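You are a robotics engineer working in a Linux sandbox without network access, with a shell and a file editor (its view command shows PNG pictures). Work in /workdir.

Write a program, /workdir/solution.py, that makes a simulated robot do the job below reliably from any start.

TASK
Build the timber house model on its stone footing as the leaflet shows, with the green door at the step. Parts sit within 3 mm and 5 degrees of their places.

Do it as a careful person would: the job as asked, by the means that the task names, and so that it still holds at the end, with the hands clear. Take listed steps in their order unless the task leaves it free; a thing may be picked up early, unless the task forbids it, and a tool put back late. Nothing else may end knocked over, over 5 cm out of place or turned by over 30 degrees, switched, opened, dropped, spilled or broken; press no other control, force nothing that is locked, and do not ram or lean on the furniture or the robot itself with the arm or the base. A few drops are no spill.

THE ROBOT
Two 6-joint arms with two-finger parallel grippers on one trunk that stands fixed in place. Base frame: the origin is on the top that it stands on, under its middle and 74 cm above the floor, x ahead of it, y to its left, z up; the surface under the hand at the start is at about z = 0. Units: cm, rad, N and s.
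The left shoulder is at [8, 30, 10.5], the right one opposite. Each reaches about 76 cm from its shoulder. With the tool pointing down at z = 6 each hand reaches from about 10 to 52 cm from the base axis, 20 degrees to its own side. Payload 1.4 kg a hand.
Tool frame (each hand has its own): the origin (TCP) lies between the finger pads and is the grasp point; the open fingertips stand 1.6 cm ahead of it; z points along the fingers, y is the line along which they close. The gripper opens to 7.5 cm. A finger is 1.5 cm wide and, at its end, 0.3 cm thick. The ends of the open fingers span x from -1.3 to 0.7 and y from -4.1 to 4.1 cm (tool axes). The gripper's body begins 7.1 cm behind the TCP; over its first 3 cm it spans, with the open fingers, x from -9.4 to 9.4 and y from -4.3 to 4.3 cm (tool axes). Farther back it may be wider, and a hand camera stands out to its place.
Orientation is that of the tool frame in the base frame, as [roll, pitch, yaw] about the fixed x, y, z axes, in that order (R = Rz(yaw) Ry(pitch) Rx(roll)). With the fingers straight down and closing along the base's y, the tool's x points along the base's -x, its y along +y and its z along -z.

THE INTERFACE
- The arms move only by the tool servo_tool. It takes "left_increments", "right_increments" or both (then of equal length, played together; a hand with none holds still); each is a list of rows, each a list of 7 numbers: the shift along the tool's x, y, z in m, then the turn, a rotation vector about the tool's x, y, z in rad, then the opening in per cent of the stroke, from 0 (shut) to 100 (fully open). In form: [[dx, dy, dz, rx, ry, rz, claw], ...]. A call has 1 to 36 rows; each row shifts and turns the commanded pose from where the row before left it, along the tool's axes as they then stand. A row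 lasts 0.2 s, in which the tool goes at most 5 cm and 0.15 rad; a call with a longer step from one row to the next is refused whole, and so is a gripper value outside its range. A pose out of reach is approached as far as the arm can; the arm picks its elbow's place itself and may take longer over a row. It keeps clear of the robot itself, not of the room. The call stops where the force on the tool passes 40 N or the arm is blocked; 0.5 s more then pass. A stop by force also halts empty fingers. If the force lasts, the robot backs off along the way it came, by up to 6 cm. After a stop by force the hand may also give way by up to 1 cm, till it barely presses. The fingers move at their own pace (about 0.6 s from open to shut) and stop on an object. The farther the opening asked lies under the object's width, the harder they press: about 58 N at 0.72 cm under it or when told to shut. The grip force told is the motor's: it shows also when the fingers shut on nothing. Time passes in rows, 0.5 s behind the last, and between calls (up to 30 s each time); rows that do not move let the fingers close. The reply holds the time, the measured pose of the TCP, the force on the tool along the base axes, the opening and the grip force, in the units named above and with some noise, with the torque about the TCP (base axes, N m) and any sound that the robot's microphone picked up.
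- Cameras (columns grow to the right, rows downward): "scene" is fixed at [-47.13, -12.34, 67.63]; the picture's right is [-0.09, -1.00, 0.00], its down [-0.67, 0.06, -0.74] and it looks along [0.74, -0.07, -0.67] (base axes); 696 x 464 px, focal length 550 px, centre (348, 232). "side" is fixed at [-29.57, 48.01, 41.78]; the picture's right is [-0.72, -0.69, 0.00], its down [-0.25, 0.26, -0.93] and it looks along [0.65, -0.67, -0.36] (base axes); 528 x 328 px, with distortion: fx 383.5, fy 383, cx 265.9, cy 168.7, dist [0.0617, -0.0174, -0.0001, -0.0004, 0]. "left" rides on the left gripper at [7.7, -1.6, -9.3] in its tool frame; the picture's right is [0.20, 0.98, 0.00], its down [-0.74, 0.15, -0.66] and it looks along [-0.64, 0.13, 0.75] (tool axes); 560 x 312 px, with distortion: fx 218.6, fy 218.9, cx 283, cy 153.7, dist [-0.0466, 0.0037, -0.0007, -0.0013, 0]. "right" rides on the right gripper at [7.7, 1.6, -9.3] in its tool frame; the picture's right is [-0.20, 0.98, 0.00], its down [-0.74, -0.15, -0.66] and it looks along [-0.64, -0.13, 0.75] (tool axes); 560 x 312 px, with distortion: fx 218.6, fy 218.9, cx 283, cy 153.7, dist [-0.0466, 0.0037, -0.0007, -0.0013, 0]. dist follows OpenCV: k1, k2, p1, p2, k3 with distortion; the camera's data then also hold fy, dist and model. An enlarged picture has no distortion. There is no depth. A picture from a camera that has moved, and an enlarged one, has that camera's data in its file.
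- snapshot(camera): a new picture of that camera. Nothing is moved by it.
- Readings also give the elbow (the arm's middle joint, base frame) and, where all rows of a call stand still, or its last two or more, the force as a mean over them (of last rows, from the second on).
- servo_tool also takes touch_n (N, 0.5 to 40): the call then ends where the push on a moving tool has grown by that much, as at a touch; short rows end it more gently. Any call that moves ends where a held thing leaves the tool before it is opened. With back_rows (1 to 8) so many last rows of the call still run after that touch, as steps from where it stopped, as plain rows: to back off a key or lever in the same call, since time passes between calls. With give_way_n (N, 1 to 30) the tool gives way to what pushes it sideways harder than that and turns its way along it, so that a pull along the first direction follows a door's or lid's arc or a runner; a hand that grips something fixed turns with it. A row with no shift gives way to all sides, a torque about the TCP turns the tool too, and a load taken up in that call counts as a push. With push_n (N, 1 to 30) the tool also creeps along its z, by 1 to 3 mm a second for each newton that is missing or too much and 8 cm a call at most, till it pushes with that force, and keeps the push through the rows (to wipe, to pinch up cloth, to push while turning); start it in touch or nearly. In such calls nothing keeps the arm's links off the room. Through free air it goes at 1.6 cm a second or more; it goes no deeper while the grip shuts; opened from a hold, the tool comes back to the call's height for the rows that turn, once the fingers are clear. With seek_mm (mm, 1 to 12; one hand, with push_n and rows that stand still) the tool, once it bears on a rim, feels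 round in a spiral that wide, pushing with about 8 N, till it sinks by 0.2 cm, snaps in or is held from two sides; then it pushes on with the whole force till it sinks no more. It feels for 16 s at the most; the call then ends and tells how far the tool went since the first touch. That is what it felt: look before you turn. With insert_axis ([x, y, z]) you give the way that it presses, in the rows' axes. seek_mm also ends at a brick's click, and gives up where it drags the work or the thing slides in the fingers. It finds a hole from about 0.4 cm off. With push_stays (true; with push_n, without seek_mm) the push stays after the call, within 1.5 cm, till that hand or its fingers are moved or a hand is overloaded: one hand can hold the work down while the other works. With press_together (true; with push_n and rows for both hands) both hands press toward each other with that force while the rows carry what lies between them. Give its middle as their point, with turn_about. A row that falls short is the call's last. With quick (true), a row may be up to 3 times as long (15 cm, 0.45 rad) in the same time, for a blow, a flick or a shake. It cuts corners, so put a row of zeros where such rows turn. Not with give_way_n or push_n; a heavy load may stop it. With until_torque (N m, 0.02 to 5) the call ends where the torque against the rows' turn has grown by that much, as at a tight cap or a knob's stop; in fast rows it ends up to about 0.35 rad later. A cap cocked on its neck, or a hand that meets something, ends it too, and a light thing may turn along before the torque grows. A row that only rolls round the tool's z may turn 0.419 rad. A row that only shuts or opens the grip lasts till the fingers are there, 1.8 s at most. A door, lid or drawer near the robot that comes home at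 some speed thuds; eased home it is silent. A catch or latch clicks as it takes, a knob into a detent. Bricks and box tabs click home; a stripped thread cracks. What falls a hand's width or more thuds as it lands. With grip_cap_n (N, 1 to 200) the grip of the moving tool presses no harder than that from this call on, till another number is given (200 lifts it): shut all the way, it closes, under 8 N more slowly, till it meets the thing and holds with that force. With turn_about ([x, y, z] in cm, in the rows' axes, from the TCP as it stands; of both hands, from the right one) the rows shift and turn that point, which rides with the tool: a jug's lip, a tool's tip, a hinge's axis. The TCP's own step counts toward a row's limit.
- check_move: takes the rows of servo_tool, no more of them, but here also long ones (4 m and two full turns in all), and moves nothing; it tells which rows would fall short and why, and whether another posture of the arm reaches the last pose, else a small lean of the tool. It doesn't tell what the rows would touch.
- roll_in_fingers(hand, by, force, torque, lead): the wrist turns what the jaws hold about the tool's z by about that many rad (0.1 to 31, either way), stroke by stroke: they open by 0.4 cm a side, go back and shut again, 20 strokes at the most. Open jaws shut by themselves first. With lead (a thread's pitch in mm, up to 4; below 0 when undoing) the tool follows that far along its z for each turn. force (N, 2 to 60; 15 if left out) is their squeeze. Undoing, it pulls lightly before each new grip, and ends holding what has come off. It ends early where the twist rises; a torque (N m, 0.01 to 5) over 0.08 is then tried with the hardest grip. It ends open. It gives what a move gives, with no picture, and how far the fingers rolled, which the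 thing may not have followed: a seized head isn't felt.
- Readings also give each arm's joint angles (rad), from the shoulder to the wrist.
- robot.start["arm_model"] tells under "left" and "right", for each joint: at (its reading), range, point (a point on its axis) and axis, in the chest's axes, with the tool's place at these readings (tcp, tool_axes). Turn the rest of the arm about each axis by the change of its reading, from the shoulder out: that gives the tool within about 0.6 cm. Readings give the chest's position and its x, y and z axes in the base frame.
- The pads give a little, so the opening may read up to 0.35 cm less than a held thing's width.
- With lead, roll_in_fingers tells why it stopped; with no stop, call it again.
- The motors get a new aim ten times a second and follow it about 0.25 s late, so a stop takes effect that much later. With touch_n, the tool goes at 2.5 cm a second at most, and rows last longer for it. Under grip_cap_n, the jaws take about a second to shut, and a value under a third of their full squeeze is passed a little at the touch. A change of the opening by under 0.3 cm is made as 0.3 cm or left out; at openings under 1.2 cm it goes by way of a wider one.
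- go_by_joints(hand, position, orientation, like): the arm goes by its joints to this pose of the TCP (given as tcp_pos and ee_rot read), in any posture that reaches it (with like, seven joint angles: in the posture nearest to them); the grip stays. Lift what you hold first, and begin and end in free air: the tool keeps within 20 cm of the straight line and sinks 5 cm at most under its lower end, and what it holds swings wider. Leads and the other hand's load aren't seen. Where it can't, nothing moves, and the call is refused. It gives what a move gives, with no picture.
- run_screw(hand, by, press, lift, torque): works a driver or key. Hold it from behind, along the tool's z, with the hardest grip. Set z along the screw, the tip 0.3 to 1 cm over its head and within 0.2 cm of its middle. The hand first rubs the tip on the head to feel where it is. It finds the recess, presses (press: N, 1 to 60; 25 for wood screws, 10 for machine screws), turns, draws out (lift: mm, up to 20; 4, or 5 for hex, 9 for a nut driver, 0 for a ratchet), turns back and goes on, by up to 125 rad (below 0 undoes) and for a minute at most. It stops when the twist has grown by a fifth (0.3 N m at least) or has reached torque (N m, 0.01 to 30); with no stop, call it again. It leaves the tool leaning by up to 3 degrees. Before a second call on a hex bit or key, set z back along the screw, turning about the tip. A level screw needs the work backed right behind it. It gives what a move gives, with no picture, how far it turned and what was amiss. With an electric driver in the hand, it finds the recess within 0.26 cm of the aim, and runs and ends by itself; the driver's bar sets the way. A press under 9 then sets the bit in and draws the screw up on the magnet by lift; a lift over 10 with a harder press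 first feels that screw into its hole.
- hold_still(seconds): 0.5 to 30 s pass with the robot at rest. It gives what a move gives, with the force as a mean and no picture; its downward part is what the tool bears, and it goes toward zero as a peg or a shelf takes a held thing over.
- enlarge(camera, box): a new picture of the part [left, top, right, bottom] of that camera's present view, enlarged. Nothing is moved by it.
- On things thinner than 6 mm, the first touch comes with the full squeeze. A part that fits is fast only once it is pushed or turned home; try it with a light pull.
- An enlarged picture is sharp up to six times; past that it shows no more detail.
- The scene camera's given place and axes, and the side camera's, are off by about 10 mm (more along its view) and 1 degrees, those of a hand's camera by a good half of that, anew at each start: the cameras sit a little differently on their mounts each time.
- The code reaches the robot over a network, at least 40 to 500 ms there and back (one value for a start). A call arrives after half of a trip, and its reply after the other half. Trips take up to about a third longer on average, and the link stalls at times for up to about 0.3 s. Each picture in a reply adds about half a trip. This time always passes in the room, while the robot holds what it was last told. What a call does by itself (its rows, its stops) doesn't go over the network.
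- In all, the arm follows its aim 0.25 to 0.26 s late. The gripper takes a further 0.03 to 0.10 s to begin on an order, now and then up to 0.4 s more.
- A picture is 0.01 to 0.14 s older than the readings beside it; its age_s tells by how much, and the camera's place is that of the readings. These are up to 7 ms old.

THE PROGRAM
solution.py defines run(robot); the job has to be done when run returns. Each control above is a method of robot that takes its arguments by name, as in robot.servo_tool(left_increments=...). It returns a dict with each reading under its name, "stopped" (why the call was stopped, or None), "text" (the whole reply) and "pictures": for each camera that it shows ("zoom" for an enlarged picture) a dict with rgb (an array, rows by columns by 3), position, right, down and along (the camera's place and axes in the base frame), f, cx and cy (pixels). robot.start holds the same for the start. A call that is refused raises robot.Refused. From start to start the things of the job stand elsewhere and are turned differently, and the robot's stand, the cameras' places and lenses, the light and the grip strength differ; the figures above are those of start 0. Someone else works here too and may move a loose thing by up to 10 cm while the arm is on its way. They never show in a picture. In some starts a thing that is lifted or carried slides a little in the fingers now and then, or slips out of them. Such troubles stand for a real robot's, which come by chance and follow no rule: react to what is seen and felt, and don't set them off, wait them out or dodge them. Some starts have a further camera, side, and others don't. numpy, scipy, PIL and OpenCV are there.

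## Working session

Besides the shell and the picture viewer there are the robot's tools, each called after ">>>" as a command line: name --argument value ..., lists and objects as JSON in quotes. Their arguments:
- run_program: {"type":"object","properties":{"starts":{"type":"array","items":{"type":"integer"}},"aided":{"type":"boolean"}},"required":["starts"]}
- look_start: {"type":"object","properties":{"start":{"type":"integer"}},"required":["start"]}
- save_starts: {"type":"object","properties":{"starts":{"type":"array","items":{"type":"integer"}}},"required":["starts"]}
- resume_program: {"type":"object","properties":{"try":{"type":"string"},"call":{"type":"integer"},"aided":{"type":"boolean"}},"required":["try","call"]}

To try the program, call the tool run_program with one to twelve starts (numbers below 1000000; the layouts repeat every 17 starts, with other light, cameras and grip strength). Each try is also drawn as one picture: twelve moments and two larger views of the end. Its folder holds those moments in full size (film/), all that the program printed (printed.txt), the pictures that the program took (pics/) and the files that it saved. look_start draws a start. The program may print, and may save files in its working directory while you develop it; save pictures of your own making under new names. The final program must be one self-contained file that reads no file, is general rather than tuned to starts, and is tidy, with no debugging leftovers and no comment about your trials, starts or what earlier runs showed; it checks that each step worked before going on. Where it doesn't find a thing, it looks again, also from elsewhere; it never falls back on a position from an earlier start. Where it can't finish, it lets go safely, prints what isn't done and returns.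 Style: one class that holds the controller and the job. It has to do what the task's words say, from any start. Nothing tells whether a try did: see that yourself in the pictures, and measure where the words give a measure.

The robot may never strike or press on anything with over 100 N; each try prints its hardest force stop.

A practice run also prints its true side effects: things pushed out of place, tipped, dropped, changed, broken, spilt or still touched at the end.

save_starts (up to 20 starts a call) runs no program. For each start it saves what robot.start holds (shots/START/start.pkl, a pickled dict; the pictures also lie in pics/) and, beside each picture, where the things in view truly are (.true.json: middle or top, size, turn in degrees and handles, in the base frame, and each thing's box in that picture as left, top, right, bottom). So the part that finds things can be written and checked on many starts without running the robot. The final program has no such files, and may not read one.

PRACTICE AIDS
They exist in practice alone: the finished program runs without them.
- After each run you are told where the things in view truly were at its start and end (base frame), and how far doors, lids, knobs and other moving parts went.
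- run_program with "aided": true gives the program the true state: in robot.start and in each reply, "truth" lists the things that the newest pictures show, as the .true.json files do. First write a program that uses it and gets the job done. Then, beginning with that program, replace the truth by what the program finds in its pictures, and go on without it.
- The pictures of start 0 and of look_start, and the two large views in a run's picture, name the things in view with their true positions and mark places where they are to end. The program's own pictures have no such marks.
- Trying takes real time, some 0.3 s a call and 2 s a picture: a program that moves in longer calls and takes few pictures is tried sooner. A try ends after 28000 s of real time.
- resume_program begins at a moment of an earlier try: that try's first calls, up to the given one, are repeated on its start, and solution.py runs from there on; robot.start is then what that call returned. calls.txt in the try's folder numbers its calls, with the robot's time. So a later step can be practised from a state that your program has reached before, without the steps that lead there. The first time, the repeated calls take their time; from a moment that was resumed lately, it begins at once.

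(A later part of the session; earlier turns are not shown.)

```bash
cd /workdir && ls && wc -l src/*.py exp/dbg.py && cat src/a_math.py src/b_pic.py
```

```text
dev.py
ed.py
exp
lg
mk
mont.py
pics
py
runs
shots
solution.py
src
start0
v
   433 src/a_math.py
   164 src/b_pic.py
   287 src/c_filter.py
   222 src/d_move.py
   378 src/e_find.py
    99 src/f_plan.py
   231 src/g_job.py
   112 exp/dbg.py
  1926 total
"""Build the timber house model with two arms and their cameras.

The parts are known solids. A Kalman filter fits their edges to the pictures and so
estimates both where they are and how far the arms' readings are off. Each part is
looked at, picked with a grasp that also suits its place, lined up by eye, lowered
and checked. Units: cm, rad, N.
"""
import itertools
from types import SimpleNamespace as Record

import cv2
import numpy as np
from scipy.linalg import block_diag
from scipy.ndimage import distance_transform_edt, gaussian_filter1d, maximum_filter, maximum_filter1d
from scipy.sparse.csgraph import dijkstra
from scipy.spatial import ConvexHull
from scipy.spatial.distance import cdist
from scipy.spatial.transform import Rotation

DEG = np.pi / 180


# ---------------------------------------------------------------- rigid motions

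def turn(axis, angle):
    angle = np.asarray(angle, float)
    pose = np.zeros(angle.shape + (4, 4)) + np.eye(4)
    i, j = (axis + 1) % 3, (axis + 2) % 3
    pose[..., i, i] = pose[..., j, j] = np.cos(angle)
    pose[..., j, i], pose[..., i, j] = np.sin(angle), -np.sin(angle)
    return pose


def shift(x=0.0, y=0.0, z=0.0):
    offset = np.stack(np.broadcast_arrays(x, y, z), -1)
    pose = np.zeros(offset.shape[:-1] + (4, 4)) + np.eye(4)
    pose[..., :3, 3] = offset
    return pose


def frame(axes, origin=(0, 0, 0)):
    """The pose whose x, y and z axes lie nearest to the three given ones."""
    left, _, right = np.linalg.svd(np.transpose(axes))
    pose = shift(*origin)
    pose[:3, :3] = left @ right
    return pose


def inv(pose):
    return np.linalg.inv(pose)


def apply(pose, points):
    return points @ np.swapaxes(pose[..., :3, :3], -1, -2) + pose[..., None, :3, 3]


def from_twist(twist):
    pose = shift(*twist[:3])
    pose[:3, :3] = Rotation.from_rotvec(twist[3:]).as_matrix()
    return pose


def to_twist(pose):
    return np.r_[pose[:3, 3], Rotation.from_matrix(pose[:3, :3]).as_rotvec()]


def angle_of(pose):
    return np.arccos(np.clip((np.trace(pose, axis1=-2, axis2=-1) - 2) / 2, -1, 1))


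def nudged(pose, twist):
    """The pose moved by a twist that is given along the base's axes, about the pose's origin."""
    return shift(*pose[:3, 3]) @ from_twist(twist) @ shift(*-pose[:3, 3]) @ pose


def adjoint(pose):
    """Takes a small twist in the pose's own axes to the base frame."""
    rotation = pose[:3, :3]
    lever = np.cross(pose[:3, 3], rotation.T).T
    return np.block([[rotation, lever], [np.zeros((3, 3)), rotation]])


def unit(vectors):
    return vectors / np.maximum(np.linalg.norm(vectors, axis=-1, keepdims=True), 1e-9)


# ---------------------------------------------------------------- the robot

JOINT_AXES = (2, 1, 1, 1, 0, 2)
JOINT_OFFSETS = shift(np.array([0, 2, 0, -6, 0, 0]), 0, np.array([0, 0, 26.4, 24.5, 7.4, 0]))
TCP = shift(4.4, 0, 16.62)
LOWER = np.array([-2.583, -1.536, 0.035, -1.536, -1.536, -2.059])
UPPER = np.array([2.583, 2.059, 3.054, 1.536, 1.536, 2.059])
FRICTION = np.array([0.006, 0.010, 0.012, 0.005, 0.010, 0.010])  # how far a joint trails its aim
LEAD = np.array([0.0035, 0.010, 0.0055, 0.005, 0.005, 0.0045])  # by how much its aim must lead a moving joint
LEAD_BIAS = np.array([0, -0.003, 0.0045, -0.004, 0, 0])
SIDEWAYS = np.array([True, False, False, False, True, True])    # the joints that rest in a plumb move
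LINK_MASSES = np.array([0, 1.47, 0.98, 0.47, 0.4, 0.7])
LINK_CENTRES = np.array([[0, 0, 0], [0, 0, 13], [-5, 0, 12], [0, 0, 5], [0, 0, 2], [0.5, 0, 6]])
LEVERS = np.array([40, 40, 35, 22, 18, 10])                     # how far the hand moves for a joint's turn
PARKED = np.array([0, -0.35, 1.3, 1.45, 0, 0])
MARGIN = 2.0                                                    # kept around the arm on its way
OVERHANG = 16                                                   # how far the hands go beyond the things
STROKE = 7.5
EMPTY = 0.25                                                    # fingers this close hold nothing
ROW_UNITS = np.array([100, 100, 100, 1, 1, 1])

# What the filter learns of an arm, six numbers each: (expected value, spread).
ARM_ERRORS = (
    ([0, 0.005, 0, 0, 0, 0], [0.015, 0.025, 0.025, 0.045, 0.045, 0.045]),        # joint zeros
    ([0, 0.0012, 0.0004, 0.006, 0.013, 0], [1e-4, 1e-3, 1e-3, 6e-3, 0.01, 1e-4]),  # sag per N m
    ([0.45, 0.07, 0.05, 0.1, 0.08, 0.14], [0.15, 0.06, 0.06, 0.1, 0.08, 0.1]),  # play per lag
    ([0] * 6, [0.001, 0.001, 0.0012, 0.0015, 0.0015, 0.0015]),                  # the rest
    ([0, 0, 0, 0, -0.012, 0], [0.9, 0.5, 0.35, 0.009, 0.013, 0.002]),           # shoulder's place
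    ([0] * 6, [0.45, 0.45, 0.9, 0.01, 0.01, 0.01]),                             # camera's mount
)

# The robot's bulk as balls (x, y, z, radius), link by link.
LINK_BALLS = (
    [(0, 0, -6, 4.6), (2, 0, 0, 4.8)],
    [(0, 0, z, 3.8) for z in (5, 9, 13, 17, 21)] + [(0, 0, 26.4, 5)],
    [(-4, 0, 3, 4.8), (-6, 0, 24.5, 4.5)] + [(-6, 0, z, 3.7) for z in (7, 11, 15, 19)],
    [(-3.5, 0, 2, 3.8), (-5, 0, 7.4, 4.2)],
    [(0, 0, 0, 4)],
)
HAND_BALLS = ([(x, y, -7.5, 1.7) for x in (-8.4, -5.8, -3.2, -0.6) for y in (-3.4, -1.1, 1.1, 3.4)]
              + [(-4.4, 0, z, 3.4) for z in (-11, -14)] + [(-8.4, 0, -9.8, 1.8)]
              + [(x, 0, -11.8, 1.3) for x in (0, 2, 4, 6)])
FINGER_ROWS = ((1.3, -0.9, 0.3), (0.7, -1.5, 0.36), (0, -2.2, 0.46), (-0.8, -3, 0.6),  # z, far x, radius
               (-1.8, -4, 0.8), (-3, -5.4, 1), (-4.5, -8, 1.3), (-6, -9.6, 1.5))
FINGER_BALLS = np.array([(x, r, z, r) for z, far, r in FINGER_ROWS
                         for x in np.linspace(0.7 - r, far + r, 2 + int((0.7 - far - 2 * r) / (1.3 * r)))])
STAND_BALLS = np.array([(0, 0, 2, 5), (0, 0, 8, 4), (-13, 0, 65, 7.5)]  # the mast and the arms' feet
                       + [(max(-0.38 * (z - 8), -15), 0, z, 2.7) for z in range(12, 61, 3)]
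                       + [(x, y0 + y, -0.8, 2.3) for x in (4, 8) for y0 in (-30, 30) for y in (-8.5, -6, 6, 8.5)])


def link_poses(angles):
    """The six links in the shoulder's frame; the angles may come in any array of sixes."""
    poses, pose = [], np.eye(4)
    for k, axis in enumerate(JOINT_AXES):
        pose = pose @ JOINT_OFFSETS[k] @ turn(axis, angles[..., k])
        poses.append(pose)
    return np.stack(poses, -3)


def forward(angles):
    return link_poses(angles)[..., 5, :, :] @ TCP


def inverse(pose):
    """Joint angles for tool poses in the shoulder's frame; nan where out of reach."""
    upper, fore, bend = 26.4, np.hypot(24.5, 6), np.arctan2(6, 24.5)
    wrist = (pose @ inv(TCP))[..., :3, 3]
    pan = np.arctan2(wrist[..., 1], wrist[..., 0])
    rest = turn(2, -pan) @ pose
    pitch = np.arctan2(rest[..., 0, 2], rest[..., 2, 2]) % (2 * np.pi)
    out = np.hypot(wrist[..., 0], wrist[..., 1]) - 2 - 7.4 * np.sin(pitch)
    up = wrist[..., 2] - 7.4 * np.cos(pitch)
    cosine = (out ** 2 + up ** 2 - upper ** 2 - fore ** 2) / (2 * upper * fore)
    elbow = np.arccos(np.where(np.abs(cosine) < 1, cosine, np.nan))
    lean = np.arctan2(out, up) - np.arctan2(fore * np.sin(elbow), upper + fore * cosine)
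    return np.stack([pan, lean, elbow + bend, pitch - lean - elbow - bend,
                     -np.arcsin(np.clip(rest[..., 1, 2], -1, 1)),
                     np.arctan2(rest[..., 1, 0], rest[..., 1, 1])], -1)


def joint_room(angles):
    """How far the angles are from joint limits and from a straight or locked arm."""
    room = np.minimum(angles - LOWER, UPPER - angles) - [0, 0, 0.45, 0, 0.2, 0]
    wrist = link_poses(angles)[..., 4, :2, 3]
    off_axis = (wrist[..., 0] * np.cos(angles[..., 0]) + wrist[..., 1] * np.sin(angles[..., 0]) - 9) / 20
    return np.nan_to_num(np.minimum(room.min(-1), off_axis), nan=-1)


def gravity_torques(angles):
    poses = link_poses(angles)
    centres = apply(poses, LINK_CENTRES[:, None])[..., 0, :]
    torques = []
    for k, axis in enumerate(JOINT_AXES):
        lever = LINK_MASSES[k:] @ (centres[..., k:, :] - poses[..., k, None, :3, 3])
        torques.append((np.cross(lever, [0, 0, -0.0981]) * poses[..., k, :3, axis]).sum(-1))
    return np.stack(torques, -1)


# ---------------------------------------------------------------- the parts

CREAM, BLACK, PINE, BROWN, RED, WHITE, GREEN, GREY = range(8)
PAINTS = (  # hue, least and most brightness, tolerance
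    ((1, 0.92, 0.785), 18, 250, 0.035), ((1, 0.97, 0.97), 0, 48, 0.12),
    ((1, 0.77, 0.48), 18, 255, 0.06), ((1, 0.58, 0.32), 6, 190, 0.06),
    ((1, 0.25, 0.22), 6, 190, 0.13), ((1, 0.99, 0.97), 75, 255, 0.035),
    ((0.35, 1, 0.5), 12, 160, 0.15), ((1, 1, 1), 28, 255, 0.04))


def box(x0, x1, y0, y1, z0, z1):
    return np.array(list(itertools.product((x0, x1), (y0, y1), (z0, z1))), float)


def block(half_x, half_y, z0, z1, x=0.0):
    return box(x - half_x, x + half_x, -half_y, half_y, z0, z1)


def prism(axis, start, end, outline):
    return np.array([np.insert(np.array(p, float), axis, t) for p in outline for t in (start, end)])


def rod(x, *rings):
    return np.array([(x + r * np.cos(a), r * np.sin(a), z) for z, r in rings
                     for a in np.arange(12) * np.pi / 6])


def footing_solids():
    solids = [(block(4.97, 8, 0.8, 2), CREAM)]
    for side in (-1, 1):
        span = (0, 6 * side - 1.03, 6 * side + 1.03)
        solids.append((box(7.03 * side, 10 * side, -8, 8, 0.8, 2), CREAM))
        solids.append((prism(*span, [(s * y, z) for s in (-1, 1)
                                     for y, z in ((2.96, 0.8), (2.96, 1.86), (2.85, 2))]), CREAM))
        solids += [(prism(*span, [(8 * s, 0.8), (8 * s, 2), (5.15 * s, 2), (5.04 * s, 1.86),
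                                  (5.04 * s, 0.8)]), CREAM) for s in (-1, 1)]
    return solids + [(block(10, 8, 0, 0.8), BLACK), (box(-1.78, 1.78, -7.38, -5.82, 2, 2.5), PINE)]


def post_solids():
    lip = [(-1, 0), (-0.355, 0), (-0.355, 7.65), (-0.5, 7.8), (-1, 7.8)]
    corner = np.vstack([box(0.355, 1, 0.355, 1, 0, 7.65), box(0.5, 1, 0.5, 1, 7.8, 7.8)[::2]])
    return [(box(-1, 0.5, -1, 0.5, 0, 7.8), BROWN), (prism(0, 0.5, 1, lip), BROWN),
            (prism(1, 0.5, 1, lip), BROWN), (corner, BROWN),
            (rod(0, (7.8, 0.355), (9.45, 0.355), (9.8, 0.2)), PINE)]


def wall_solids(half_length, half_window, *windows):
    return [(block(half_length, 0.3, 0, 6.5), RED)] + [
        (block(half_window, 0.305, 2.74, 5.11, x), GREY) for x in windows]


def gable_solids():
    return [(block(1, 5.8, 0, 1.2), BROWN), (block(0.4, 0.65, 1.2, 3.45), RED)] + [
        (prism(0, -0.4, 0.4, [(0.65 * s, 1.2), (5.8 * s, 1.2), (0.8 * s, 4.7), (0.65 * s, 4.55)]), RED)
        for s in (-1, 1)]


def roof_solids():
    return [(block(8.6, 0.9, 5, 6.4), BLACK)] + [
        (prism(0, -8.6, 8.6, [(6.88 * s, 0), (7.2 * s, 0.47), (0.9 * s, 5.03), (0.6 * s, 4.53)]), BLACK)
        for s in (-1, 1)]


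def rack_solids():
    cuts = [-9.75] + [y + 0.38 * s for y in SLOTS for s in (-1, 1)] + [9.75]
    return [(block(4.5, 9.75, 0, 0.6), PINE)] + [
        (box(-4.5, 4.5, a, b, 0.6, 2.55), PINE) for a, b in zip(cuts[::2], cuts[1::2])]


SLOTS = (-8.25, -2.75, 2.75, 8.25)
SOLIDS = {  # each thing as convex solids with their paints; the origin is the middle of its foot
    "footing": footing_solids(),
    "post": post_solids(),
    "end wall": wall_solids(3.425, 1.115, 0),
    "window wall": wall_solids(5.425, 1.0, -2.33, 2.33),
    "door wall": wall_solids(5.425, 1.12, -3.2, 3.2) + [(block(1.41, 0.305, 0.01, 5.36), GREY),
                                                        (block(1.1, 0.31, 0.02, 5.05), GREEN)],
    "plate": [(block(7.6, 0.985, 0, 1), PINE)] + [(rod(x, (-0.005, 0.41), (1.005, 0.41)), BLACK)
                                                  for x in (-6, 6)],
    "gable": gable_solids(),
    "ridge beam": [(block(7.8, 0.6, 0.62, 2), PINE), (block(5.55, 0.6, 0, 0.62), PINE),
                   (block(0.4, 0.4, 2, 5.2), PINE)],
    "roof": roof_solids(),
    "chimney": [(block(1.1, 1.1, 0, 3), WHITE), (block(0.46, 0.46, -0.005, 3.005), BLACK)],
    "rack": rack_solids(),
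    "full rack": rack_solids() + [(box(-3.425, 3.425, y - 0.3, y + 0.3, 0.6, 7.1), RED) for y in SLOTS],
    "leaflet": [(prism(0, -21, 21, [(-9.65, 0), (-9.35, 0), (5.95, 26.5), (5.65, 26.5)]), WHITE),
                (block(21, 9.65, 0, 0.3), WHITE),
                (prism(0, -13, 13, [(-9.2, 0.3), (9.65, 0.3), (1, 18)]), WHITE)],
}


def depths(shape, points):
    """For each point and solid: how far outside of it the point lies (at least)."""
    return np.maximum.reduceat(points @ shape.planes[:, :3].T + shape.planes[:, 3], shape.first, axis=-1)


def make_shape(kind):
    """The faces of a thing, and points along its edges."""
    planes, paints, points, ways, lengths = [], [], [], [], []
    for corners, paint in SOLIDS[kind]:
        faces = np.unique(ConvexHull(corners).equations.round(6), axis=0)
        planes.append(faces)
        paints += [paint] * len(faces)
        on_face = np.abs(corners @ faces[:, :3].T + faces[:, 3]) < 1e-4
        for i, j in itertools.combinations(range(len(corners)), 2):
            if (on_face[i] & on_face[j]).sum() >= 2:
                edge = corners[j] - corners[i]
                count = int(np.clip(round(np.linalg.norm(edge) / 0.25), 1, 60))
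                points += list(corners[i] + np.outer(np.arange(count) + 0.5, edge / count))
                ways += [unit(edge)] * count
                lengths += [np.linalg.norm(edge)] * count
    corners = np.vstack([c for c, _ in SOLIDS[kind]])
    sizes = [len(p) for p in planes]
    shape = Record(planes=np.vstack(planes), first=np.cumsum([0] + sizes[:-1]), paints=np.array(paints),
                   solid=np.repeat(np.arange(len(sizes)), sizes), corners=corners,
                   solids=SOLIDS[kind], low=corners.min(0), high=corners.max(0))
    shape.middle, shape.radius = (shape.low + shape.high) / 2, np.linalg.norm(shape.high - shape.low) / 2

    # Keep only edges that show: not those buried, or where two solids of one paint lie flush.
    points, ways, lengths = np.array(points), np.array(ways), np.array(lengths)
    across = unit(np.cross(ways, [0.31, 0.52, 0.79]))
    around = np.arange(24)[:, None, None] * np.pi / 12
    depth = depths(shape, points + 0.003 * (across * np.cos(around) + np.cross(ways, across) * np.sin(around)))
    inside, paint = depth.min(-1) < 0, shape.paints[shape.first][depth.argmin(-1)]
    mixed = np.where(inside, paint, -1).max(0) > np.where(inside, paint, 99).min(0)
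    shows = np.flatnonzero((inside.sum(0) < 24) & ((inside.sum(0) != 12) | mixed))
    shows = shows[np.sort(np.unique((points[shows] * 20).round(), axis=0, return_index=True)[1])]
    shape.points, shape.ways, shape.lengths = points[shows], ways[shows], lengths[shows]
    shape.steps = shape.lengths / np.clip((shape.lengths / 0.25).round(), 1, 60)
< truncated lines 342-350 >
...[(1, 99.7)], "roof": [(0, 136.6), (1, 90), (0, 180)], "footing": [], "leaflet": [],
          "rack": [], "full rack": []}


def fallen_rests(kind):
    """The ways in which a thing can lie when it does not stand upright."""
    shape = SHAPES[kind]
    tipped = [turn(axis, angle * DEG) @ shift(*-shape.middle) for axis, angle in FALLEN.get(kind, [(0, 90)])]
    return [shift(z=-apply(pose, shape.corners)[:, 2].min()) @ pose for pose in tipped]


def lookalikes(kind, pose):
    """The pose, and others that the paints alone do not tell from it."""
    yaws = {"post": (0, 30, 60), "chimney": (0, 30, 60), "leaflet": (0, 180)}.get(kind, [0])
    if pose[2, 2] < 0.9:
        yaws = (0, 90, 180, 270) if kind == "end wall" else (0, 180)
    middle = shift(*apply(pose, SHAPES[kind].middle[None])[0])
    return [middle @ turn(2, yaw * DEG) @ inv(middle) @ pose for yaw in yaws]


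def cast(scene, rays):
    """Where rays from the origin first meet the scene, a list of (shape, pose)."""
    hit = Record(depth=np.full(len(rays), 1e3), paint=np.full(len(rays), -1), normal=np.zeros((len(rays), 3)))
    headings = unit(rays)
    for shape, pose in scene:
        middle = pose[:3, :3] @ shape.middle + pose[:3, 3]
        near = np.flatnonzero(middle @ middle - (headings @ middle) ** 2 < shape.radius ** 2)
        if not len(near):
            continue
        normals = shape.planes[:, :3] @ pose[:3, :3].T
        slope = rays[near] @ normals.T + 1e-12
        reach = (normals @ pose[:3, 3] - shape.planes[:, 3]) / slope
        entering = np.where(slope < 0, reach, -1e9)
        enter = np.maximum.reduceat(entering, shape.first, axis=1)
        leave = np.minimum.reduceat(np.where(slope > 0, reach, 1e9), shape.first, axis=1)
        enter[(enter > leave) | (enter < 0)] = 1e9
        nearer = enter.min(1) < hit.depth[near]
        near, enter = near[nearer], enter[nearer]
        face = np.where(shape.solid == enter.argmin(1)[:, None], entering[nearer], -1e9).argmax(1)
        hit.depth[near], hit.paint[near], hit.normal[near] = enter.min(1), shape.paints[face], normals[face]
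    return hit


def distance(scene, points, limit=9.0):
    """How far the points are from the scene at least, up to the limit."""
    flat = points.reshape(-1, 3)
    least = np.full(len(flat), limit)
    for shape, pose in scene:
        middle = pose[:3, :3] @ shape.middle + pose[:3, 3]
        near = np.flatnonzero(((flat - middle) ** 2).sum(1) < (shape.radius + limit) ** 2)
        local = apply(inv(pose), flat[near])
        rough = np.linalg.norm(np.maximum(np.abs(local - shape.middle) - shape.high + shape.middle, 0), axis=1)
        close = rough < least[near]
        fine = depths(shape, local[close]).min(-1)
        near = near[close]
        least[near] = np.minimum(least[near], np.where(fine > 0, np.maximum(fine, rough[close]), fine))
    return least.reshape(points.shape[:-1])


# ---------------------------------------------------------------- the job

STEPS = [(kind, shift(x, y, z) @ turn(2, yaw * DEG)) for kind, x, y, z, yaw in (  # in the footing's frame
    ("post", -6, 4, 0.8, 270), ("post", 6, 4, 0.8, 180), ("post", -6, -4, 0.8, 0), ("post", 6, -4, 0.8, 90),
    ("window wall", 0, 4, 2, 0), ("end wall", -6, 0, 2, 90), ("end wall", 6, 0, 2, 90),
    ("door wall", 0, -4, 2, 0), ("plate", 0, 4, 8.6, 0), ("plate", 0, -4, 8.6, 0),
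    ("gable", -6, 0, 9.6, 0), ("gable", 6, 0, 9.6, 0), ("ridge beam", 0, 0, 12.4, 0),
    ("roof", 0, 0, 9.8, 0), ("chimney", 0, 0, 16.2, 0))]
TIP = np.array([-0.3, 0, 1.3])  # the middle of the fingertips


def make_part(symmetry, passes, enters, *grips, skews=(0,)):
    """How a part is handled.

    It looks the same so many times in a turn. Coming down to its place, it passes the top of what is
    around it at one height and enters its fit at another. Each grip gives the part's axis along which
    the fingers close, its width there, and places for the fingertips, the best first.
    """
    grasps = []
    for axis, width, places in grips:
        closing = (turn(2, np.pi / 2), np.eye(4), turn(0, np.pi / 2))[axis]
        for place, skew, flip, tilt in itertools.product(places, skews, (0, 180), np.arange(0, 360, 7.5) * DEG):
            pose = shift(*place) @ closing @ shift(z=0.55 * abs(np.sin(tilt))) @ turn(2, (flip + skew) * DEG)
            drawback = 0.08 * np.linalg.norm(np.subtract(place, places[0])) + 0.1 * abs(skew)
            grasps.append((pose @ turn(1, tilt) @ shift(*-TIP), width, drawback, skew == 0))
    poses, widths, drawbacks, square = map(np.array, zip(*grasps))
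    return Record(turns=turn(2, np.arange(symmetry) * 2 * np.pi / symmetry), passes=passes, enters=enters,
                  grasps=poses, widths=widths, drawbacks=drawbacks, square=square)


def along_x(offsets, *heights):
    return [(x, 0, z) for z in heights for offset in (0, *offsets) for x in {offset, -offset}]


PARTS = {
    "post": make_part(1, 1.2, 1.2, *[(axis, 2, along_x([], 4.8, 6)) for axis in (0, 1)]),
    "end wall": make_part(2, 8.6, 6.6, (1, 0.6, along_x([1], 4.2, 2.8))),
    "window wall": make_part(2, 8.6, 6.6, (1, 0.6, along_x([2.5], 4.2, 2.7))),
    "door wall": make_part(2, 8.6, 6.6, (1, 0.6, along_x([2.5], 4.2, 2.7))),
    "plate": make_part(2, 2, 2, (1, 1.97, along_x([2, 4], 0.5))),
    "gable": make_part(2, 1, 1, (0, 0.8, [(0, y, 2.35) for y in (0, -1.2, 1.2)])),
    "ridge beam": make_part(2, 1.9, 1.9, (1, 1.2, along_x([2, 4], 0.8))),
    "roof": make_part(2, 7.85, 2.9, (1, 1.8, along_x([2.5, 5], 5.55)), skews=(0, -15, 15)),
    "chimney": make_part(4, 1.4, 1.4, *[(axis, 2.2, along_x([], 1, 1.5)) for axis in (0, 1)]),
}
LOOSE_HEIGHT = 11  # no loose part stands higher
HOVER = 1.8      # how far above its first obstacle a hand or part arrives
LEEWAY = 1.8     # how much wider than a part the fingers open
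GRIP_FORCE = 35
TOUCH_FORCE = 14  # ends a move down


# ---------------------------------------------------------------- pictures

def paint_table():
    """How well each colour, in steps of four, fits each paint."""
    colours = np.stack(np.meshgrid(*[np.arange(2, 256, 4.0)] * 3, indexing="ij"), -1).reshape(-1, 3)
    size = np.linalg.norm(colours, axis=1)
    fits = []
    for hue, least, most, tolerance in PAINTS:
        brightness = np.clip(colours @ hue / np.dot(hue, hue), least, most)
        miss = np.linalg.norm(colours - np.outer(brightness, hue), axis=1)
        fits.append(np.exp(-0.5 * (miss / (4 + tolerance * size)) ** 2))
    return np.stack(fits, -1).astype(np.float32)


PAINT_FIT = paint_table()
PAINT_SHARE = PAINT_FIT ** 2 / (0.7 * PAINT_FIT ** 2 + 0.01 + (PAINT_FIT ** 2 @ [0.3, 0.3, 0.3, 0.3, 0.3, 0, 0, 1])[:, None])
REACH = 24                                    # how far from an expected edge it is sought, px
OFFSETS = np.arange(-REACH, REACH + 0.1, 0.5)


def colour_index(rgb):
    level = np.clip(rgb, 0, 255).astype(np.int32) >> 2
    return (level[..., 0] << 12) + (level[..., 1] << 6) + level[..., 2]


def project(view, points):
    return view.centre + view.focal * points[..., :2] / np.maximum(points[..., 2:], 0.1)


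def rays_through(view, pixels):
    return np.c_[(pixels - view.centre) / view.focal, np.ones(len(pixels))]


def in_sight(view, points, border=3):
    """Which points (camera frame) are in the picture and not behind the robot."""
    pixels = project(view, points)
    size = np.array(view.rgb.shape[1::-1])
    within = (points[..., 2] > 2) & (pixels > border).all(-1) & (pixels < size - 1 - border).all(-1)
    column, row = np.moveaxis(np.clip(pixels, 0, size - 1).astype(int), -1, 0)
    return within & (view.robot_depth[row, column] > points[..., 2])


def ball_depths(view, balls):
    """A picture of how near the balls (camera frame) come."""
    depth = np.full(view.rgb.shape[:2], 1e3, np.float32)
    for ball in balls[np.argsort(-balls[:, 2])]:
        centre, radius = ball[:3], ball[3]
        pixel = project(view, centre)
        if centre[2] > radius + 1 and np.abs(pixel).max() < 3000:
            size = view.focal * radius * np.linalg.norm(centre) / centre[2] ** 2 + 2
            cv2.circle(depth, pixel.astype(int), int(size), float(centre[2] - radius - 1.5), -1)
    return depth


def edge_points(view, scene, wanted, coarse):
    """Points on those edges of the wanted things of a scene (camera frame) that should show clearly."""
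    found = []
    for index in wanted:
        shape, pose = scene[index]
        points = apply(pose, shape.points)
        stride = int(max(1, 4 * coarse * points[:, 2].mean() / (0.25 * view.focal)))
        pick = np.arange(0, len(points), stride)
        pick = pick[in_sight(view, points[pick])]
        found.append(np.c_[points[pick], shape.ways[pick] @ pose[:3, :3].T, shape.steps[pick] * stride,
                           shape.lengths[pick], np.full(len(pick), index)])
    found = np.vstack(found)
    found = found[cast(scene, found[:, :3] / found[:, 2:3]).depth > found[:, 2] - 0.04]
    points, ways, steps, lengths = found[:, :3], found[:, 3:6], found[:, 6], found[:, 7]
    pixels = project(view, points)
    along = (project(view, points + 0.01 * ways) - pixels) * 100
    normals = unit(along)[:, ::-1] * [-1, 1]
    sides = [cast(scene, rays_through(view, pixels + gap * coarse * normals)) for gap in (-2.2, -0.4, 0.4, 2.2)]

    def alike(a, b):
        smooth = ((a.normal * b.normal).sum(1) > 0.5) & (np.abs(a.depth - b.depth) < 1)
        return (a.paint == b.paint) & (smooth | (a.paint < 0))

    keep = alike(*sides[:2]) & alike(*sides[2:]) & ~alike(*sides[1:3])
    weights = np.minimum(2 * steps / np.clip(lengths, 0.8, 5),
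                         np.minimum(steps * np.linalg.norm(along, axis=1) / (8 * coarse), 0.7))
    return Record(points=points[keep], pixels=pixels[keep], normals=normals[keep], weights=weights[keep],
                  paints=np.c_[sides[1].paint, sides[2].paint][keep], thing=found[keep, 8].astype(int))


def edge_profiles(view, edges, coarse):
    """Across each edge point: how much each place looks like that edge, and where steps in colour lie."""
    image = view.rgb.astype(np.float32)
    if coarse > 1:
        image = cv2.GaussianBlur(image, (0, 0), 0.6 * coarse)
    line = edges.pixels[:, None] + coarse * OFFSETS[:, None] * edges.normals[:, None]
    colours = 0
    for aside in (-1.5, 0, 1.5):
        places = (line + aside * coarse * edges.normals[:, None, ::-1] * [1, -1]).astype(np.float32)
        colours += cv2.remap(image, places, None, cv2.INTER_CUBIC, borderMode=cv2.BORDER_REPLICATE) / 3
    slope = 2 * np.linalg.norm(gaussian_filter1d(colours, 2, axis=1, order=1, mode="nearest"), axis=2)
    likeness = np.minimum(slope / (2.5 + 0.05 * colours.max(2)), 1) ** 2
    index = colour_index(colours)
    for side, way in ((0, -1), (1, 1)):
        own, other = edges.paints[:, side, None], edges.paints[:, 1 - side, None]
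        fit = np.where(own >= 0, PAINT_FIT[index, own], 1 - 0.7 * PAINT_FIT[index, other] * (other != WHITE))
        beside = np.clip(np.arange(len(OFFSETS)) + way * np.array([[3], [6]]), 0, len(OFFSETS) - 1)
        likeness *= 0.1 + 0.9 * np.sqrt(fit[:, beside].max(1))
    before, after = np.roll(slope, 1, 1), np.roll(slope, -1, 1)
    peaks = (slope >= before) & (slope > after)
    peaks[:, [0, -1]] = False
    fraction = 0.5 * (before - after) / np.minimum(before - 2 * slope + after, -1e-6)
    return likeness * peaks, OFFSETS + 0.5 * np.clip(fraction, -1, 1)


def best_shifts(modes, likeness, weights, random):
    """Random search for the mix of modes (px per spread) that lays the most points on their edges."""
    rows = np.arange(len(modes))[:, None]
    mean, spread = np.zeros(modes.shape[1]), np.eye(modes.shape[1]) * 1.2
    for _ in range(9):
        tries = mean[:, None] + spread @ random.normal(size=(len(mean), 500))
        blur = np.clip(0.3 * np.sqrt(((modes @ spread) ** 2).sum(1).mean()), 0.8, 4)
        wide = gaussian_filter1d(maximum_filter1d(likeness, int(2 * blur) * 2 + 1, axis=1), 2 * blur, axis=1)
        column = np.clip((modes @ tries + REACH) * 2 + 0.5, 0, len(OFFSETS) - 1).astype(int)
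        best = tries[:, np.argsort(0.5 * (tries ** 2).sum(0) - 2 * weights @ wide[rows, column])[:30]]
        mean = best.mean(1)
        spread = np.linalg.cholesky(0.7 * np.atleast_2d(np.cov(best)) + 0.2 * spread @ spread.T)
    return mean


def paint_evidence(view, paint, scene):
    """For each pixel, how likely it shows this paint and whether it counts: it doesn't on the known scene."""
    grey = (PAINT_FIT[colour_index(view.rgb), GREY] > 0.5) & (view.rgb.min(-1) > 60) & (view.robot_depth > 900)
    table = np.median(np.vstack([view.rgb[grey], [120] * 3]), axis=0)
    index = colour_index(view.rgb * (table.mean() / table))
    if paint == WHITE:  # white is told from the grey table by its brightness alone
        brighter = np.log(view.rgb.mean(-1) / table.mean() + 0.01)
        share = np.sqrt(PAINT_FIT[index, GREY]) * np.clip(0.3 + 1.5 * brighter, 0, 1)
        share = cv2.morphologyEx(share, cv2.MORPH_CLOSE, np.ones((15, 15)))  # print and holes count as white
    else:
        share = PAINT_SHARE[index, paint]
    evidence = np.dstack([share, np.ones_like(share)]).astype(np.float32)
    for shape, pose in scene:
        for corners, _ in shape.solids:
            corners = apply(pose, corners)
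            if corners[:, 2].min() > 1:
                cv2.fillConvexPoly(evidence, cv2.convexHull(project(view, corners).round().astype(np.int32)), (0, 0))
    return evidence


def level_cuts(scene, cell):
    """Level cuts through things as (height, paint, kernel): positive in that paint, negative around it."""
    solids = [(apply(pose, corners), paint) for shape, pose in scene for corners, paint in shape.solids]
    radius = max(np.linalg.norm(corners[:, :2], axis=1).max() for corners, _ in solids)
    size = 2 * int((radius + 2) / cell) + 1
    y, x = (np.mgrid[:3 * size, :3 * size].reshape(2, -1) - 1.5 * size + 0.5) * cell / 3
    top = cast([(shape, shift(z=-900) @ pose) for shape, pose in scene], np.c_[x, y, np.full(len(x), -900)] / 900)
    cuts, contrast = [], 0.75 if radius > 20 else 1
    for paint in set(top.paint) - {-1, GREY}:
        heights = np.hstack([corners[:, 2] for corners, own in solids if own == paint])
        for height in np.linspace(heights.max() - 0.3, heights.min() + 0.3, min(1 + int(np.ptp(heights) / 2.2), 4)):
            area = ((top.paint == paint) & (top.depth < 900 - height)).reshape(size, 3, size, 3).mean((1, 3))
            if area.any():
                around = maximum_filter(area > 0, 2 * int(1.5 / cell) + 3) & ~maximum_filter(area > 0.4, 3)
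                weight = min(np.sqrt(area.sum()) * cell, 6)
                cuts.append((height, paint, weight * (area / area.sum() - contrast * around / around.sum())))
    total = sum(kernel.clip(0).sum() for _, _, kernel in cuts)
    return [(height, paint, (kernel / total).astype(np.float32)) for height, paint, kernel in cuts]
```

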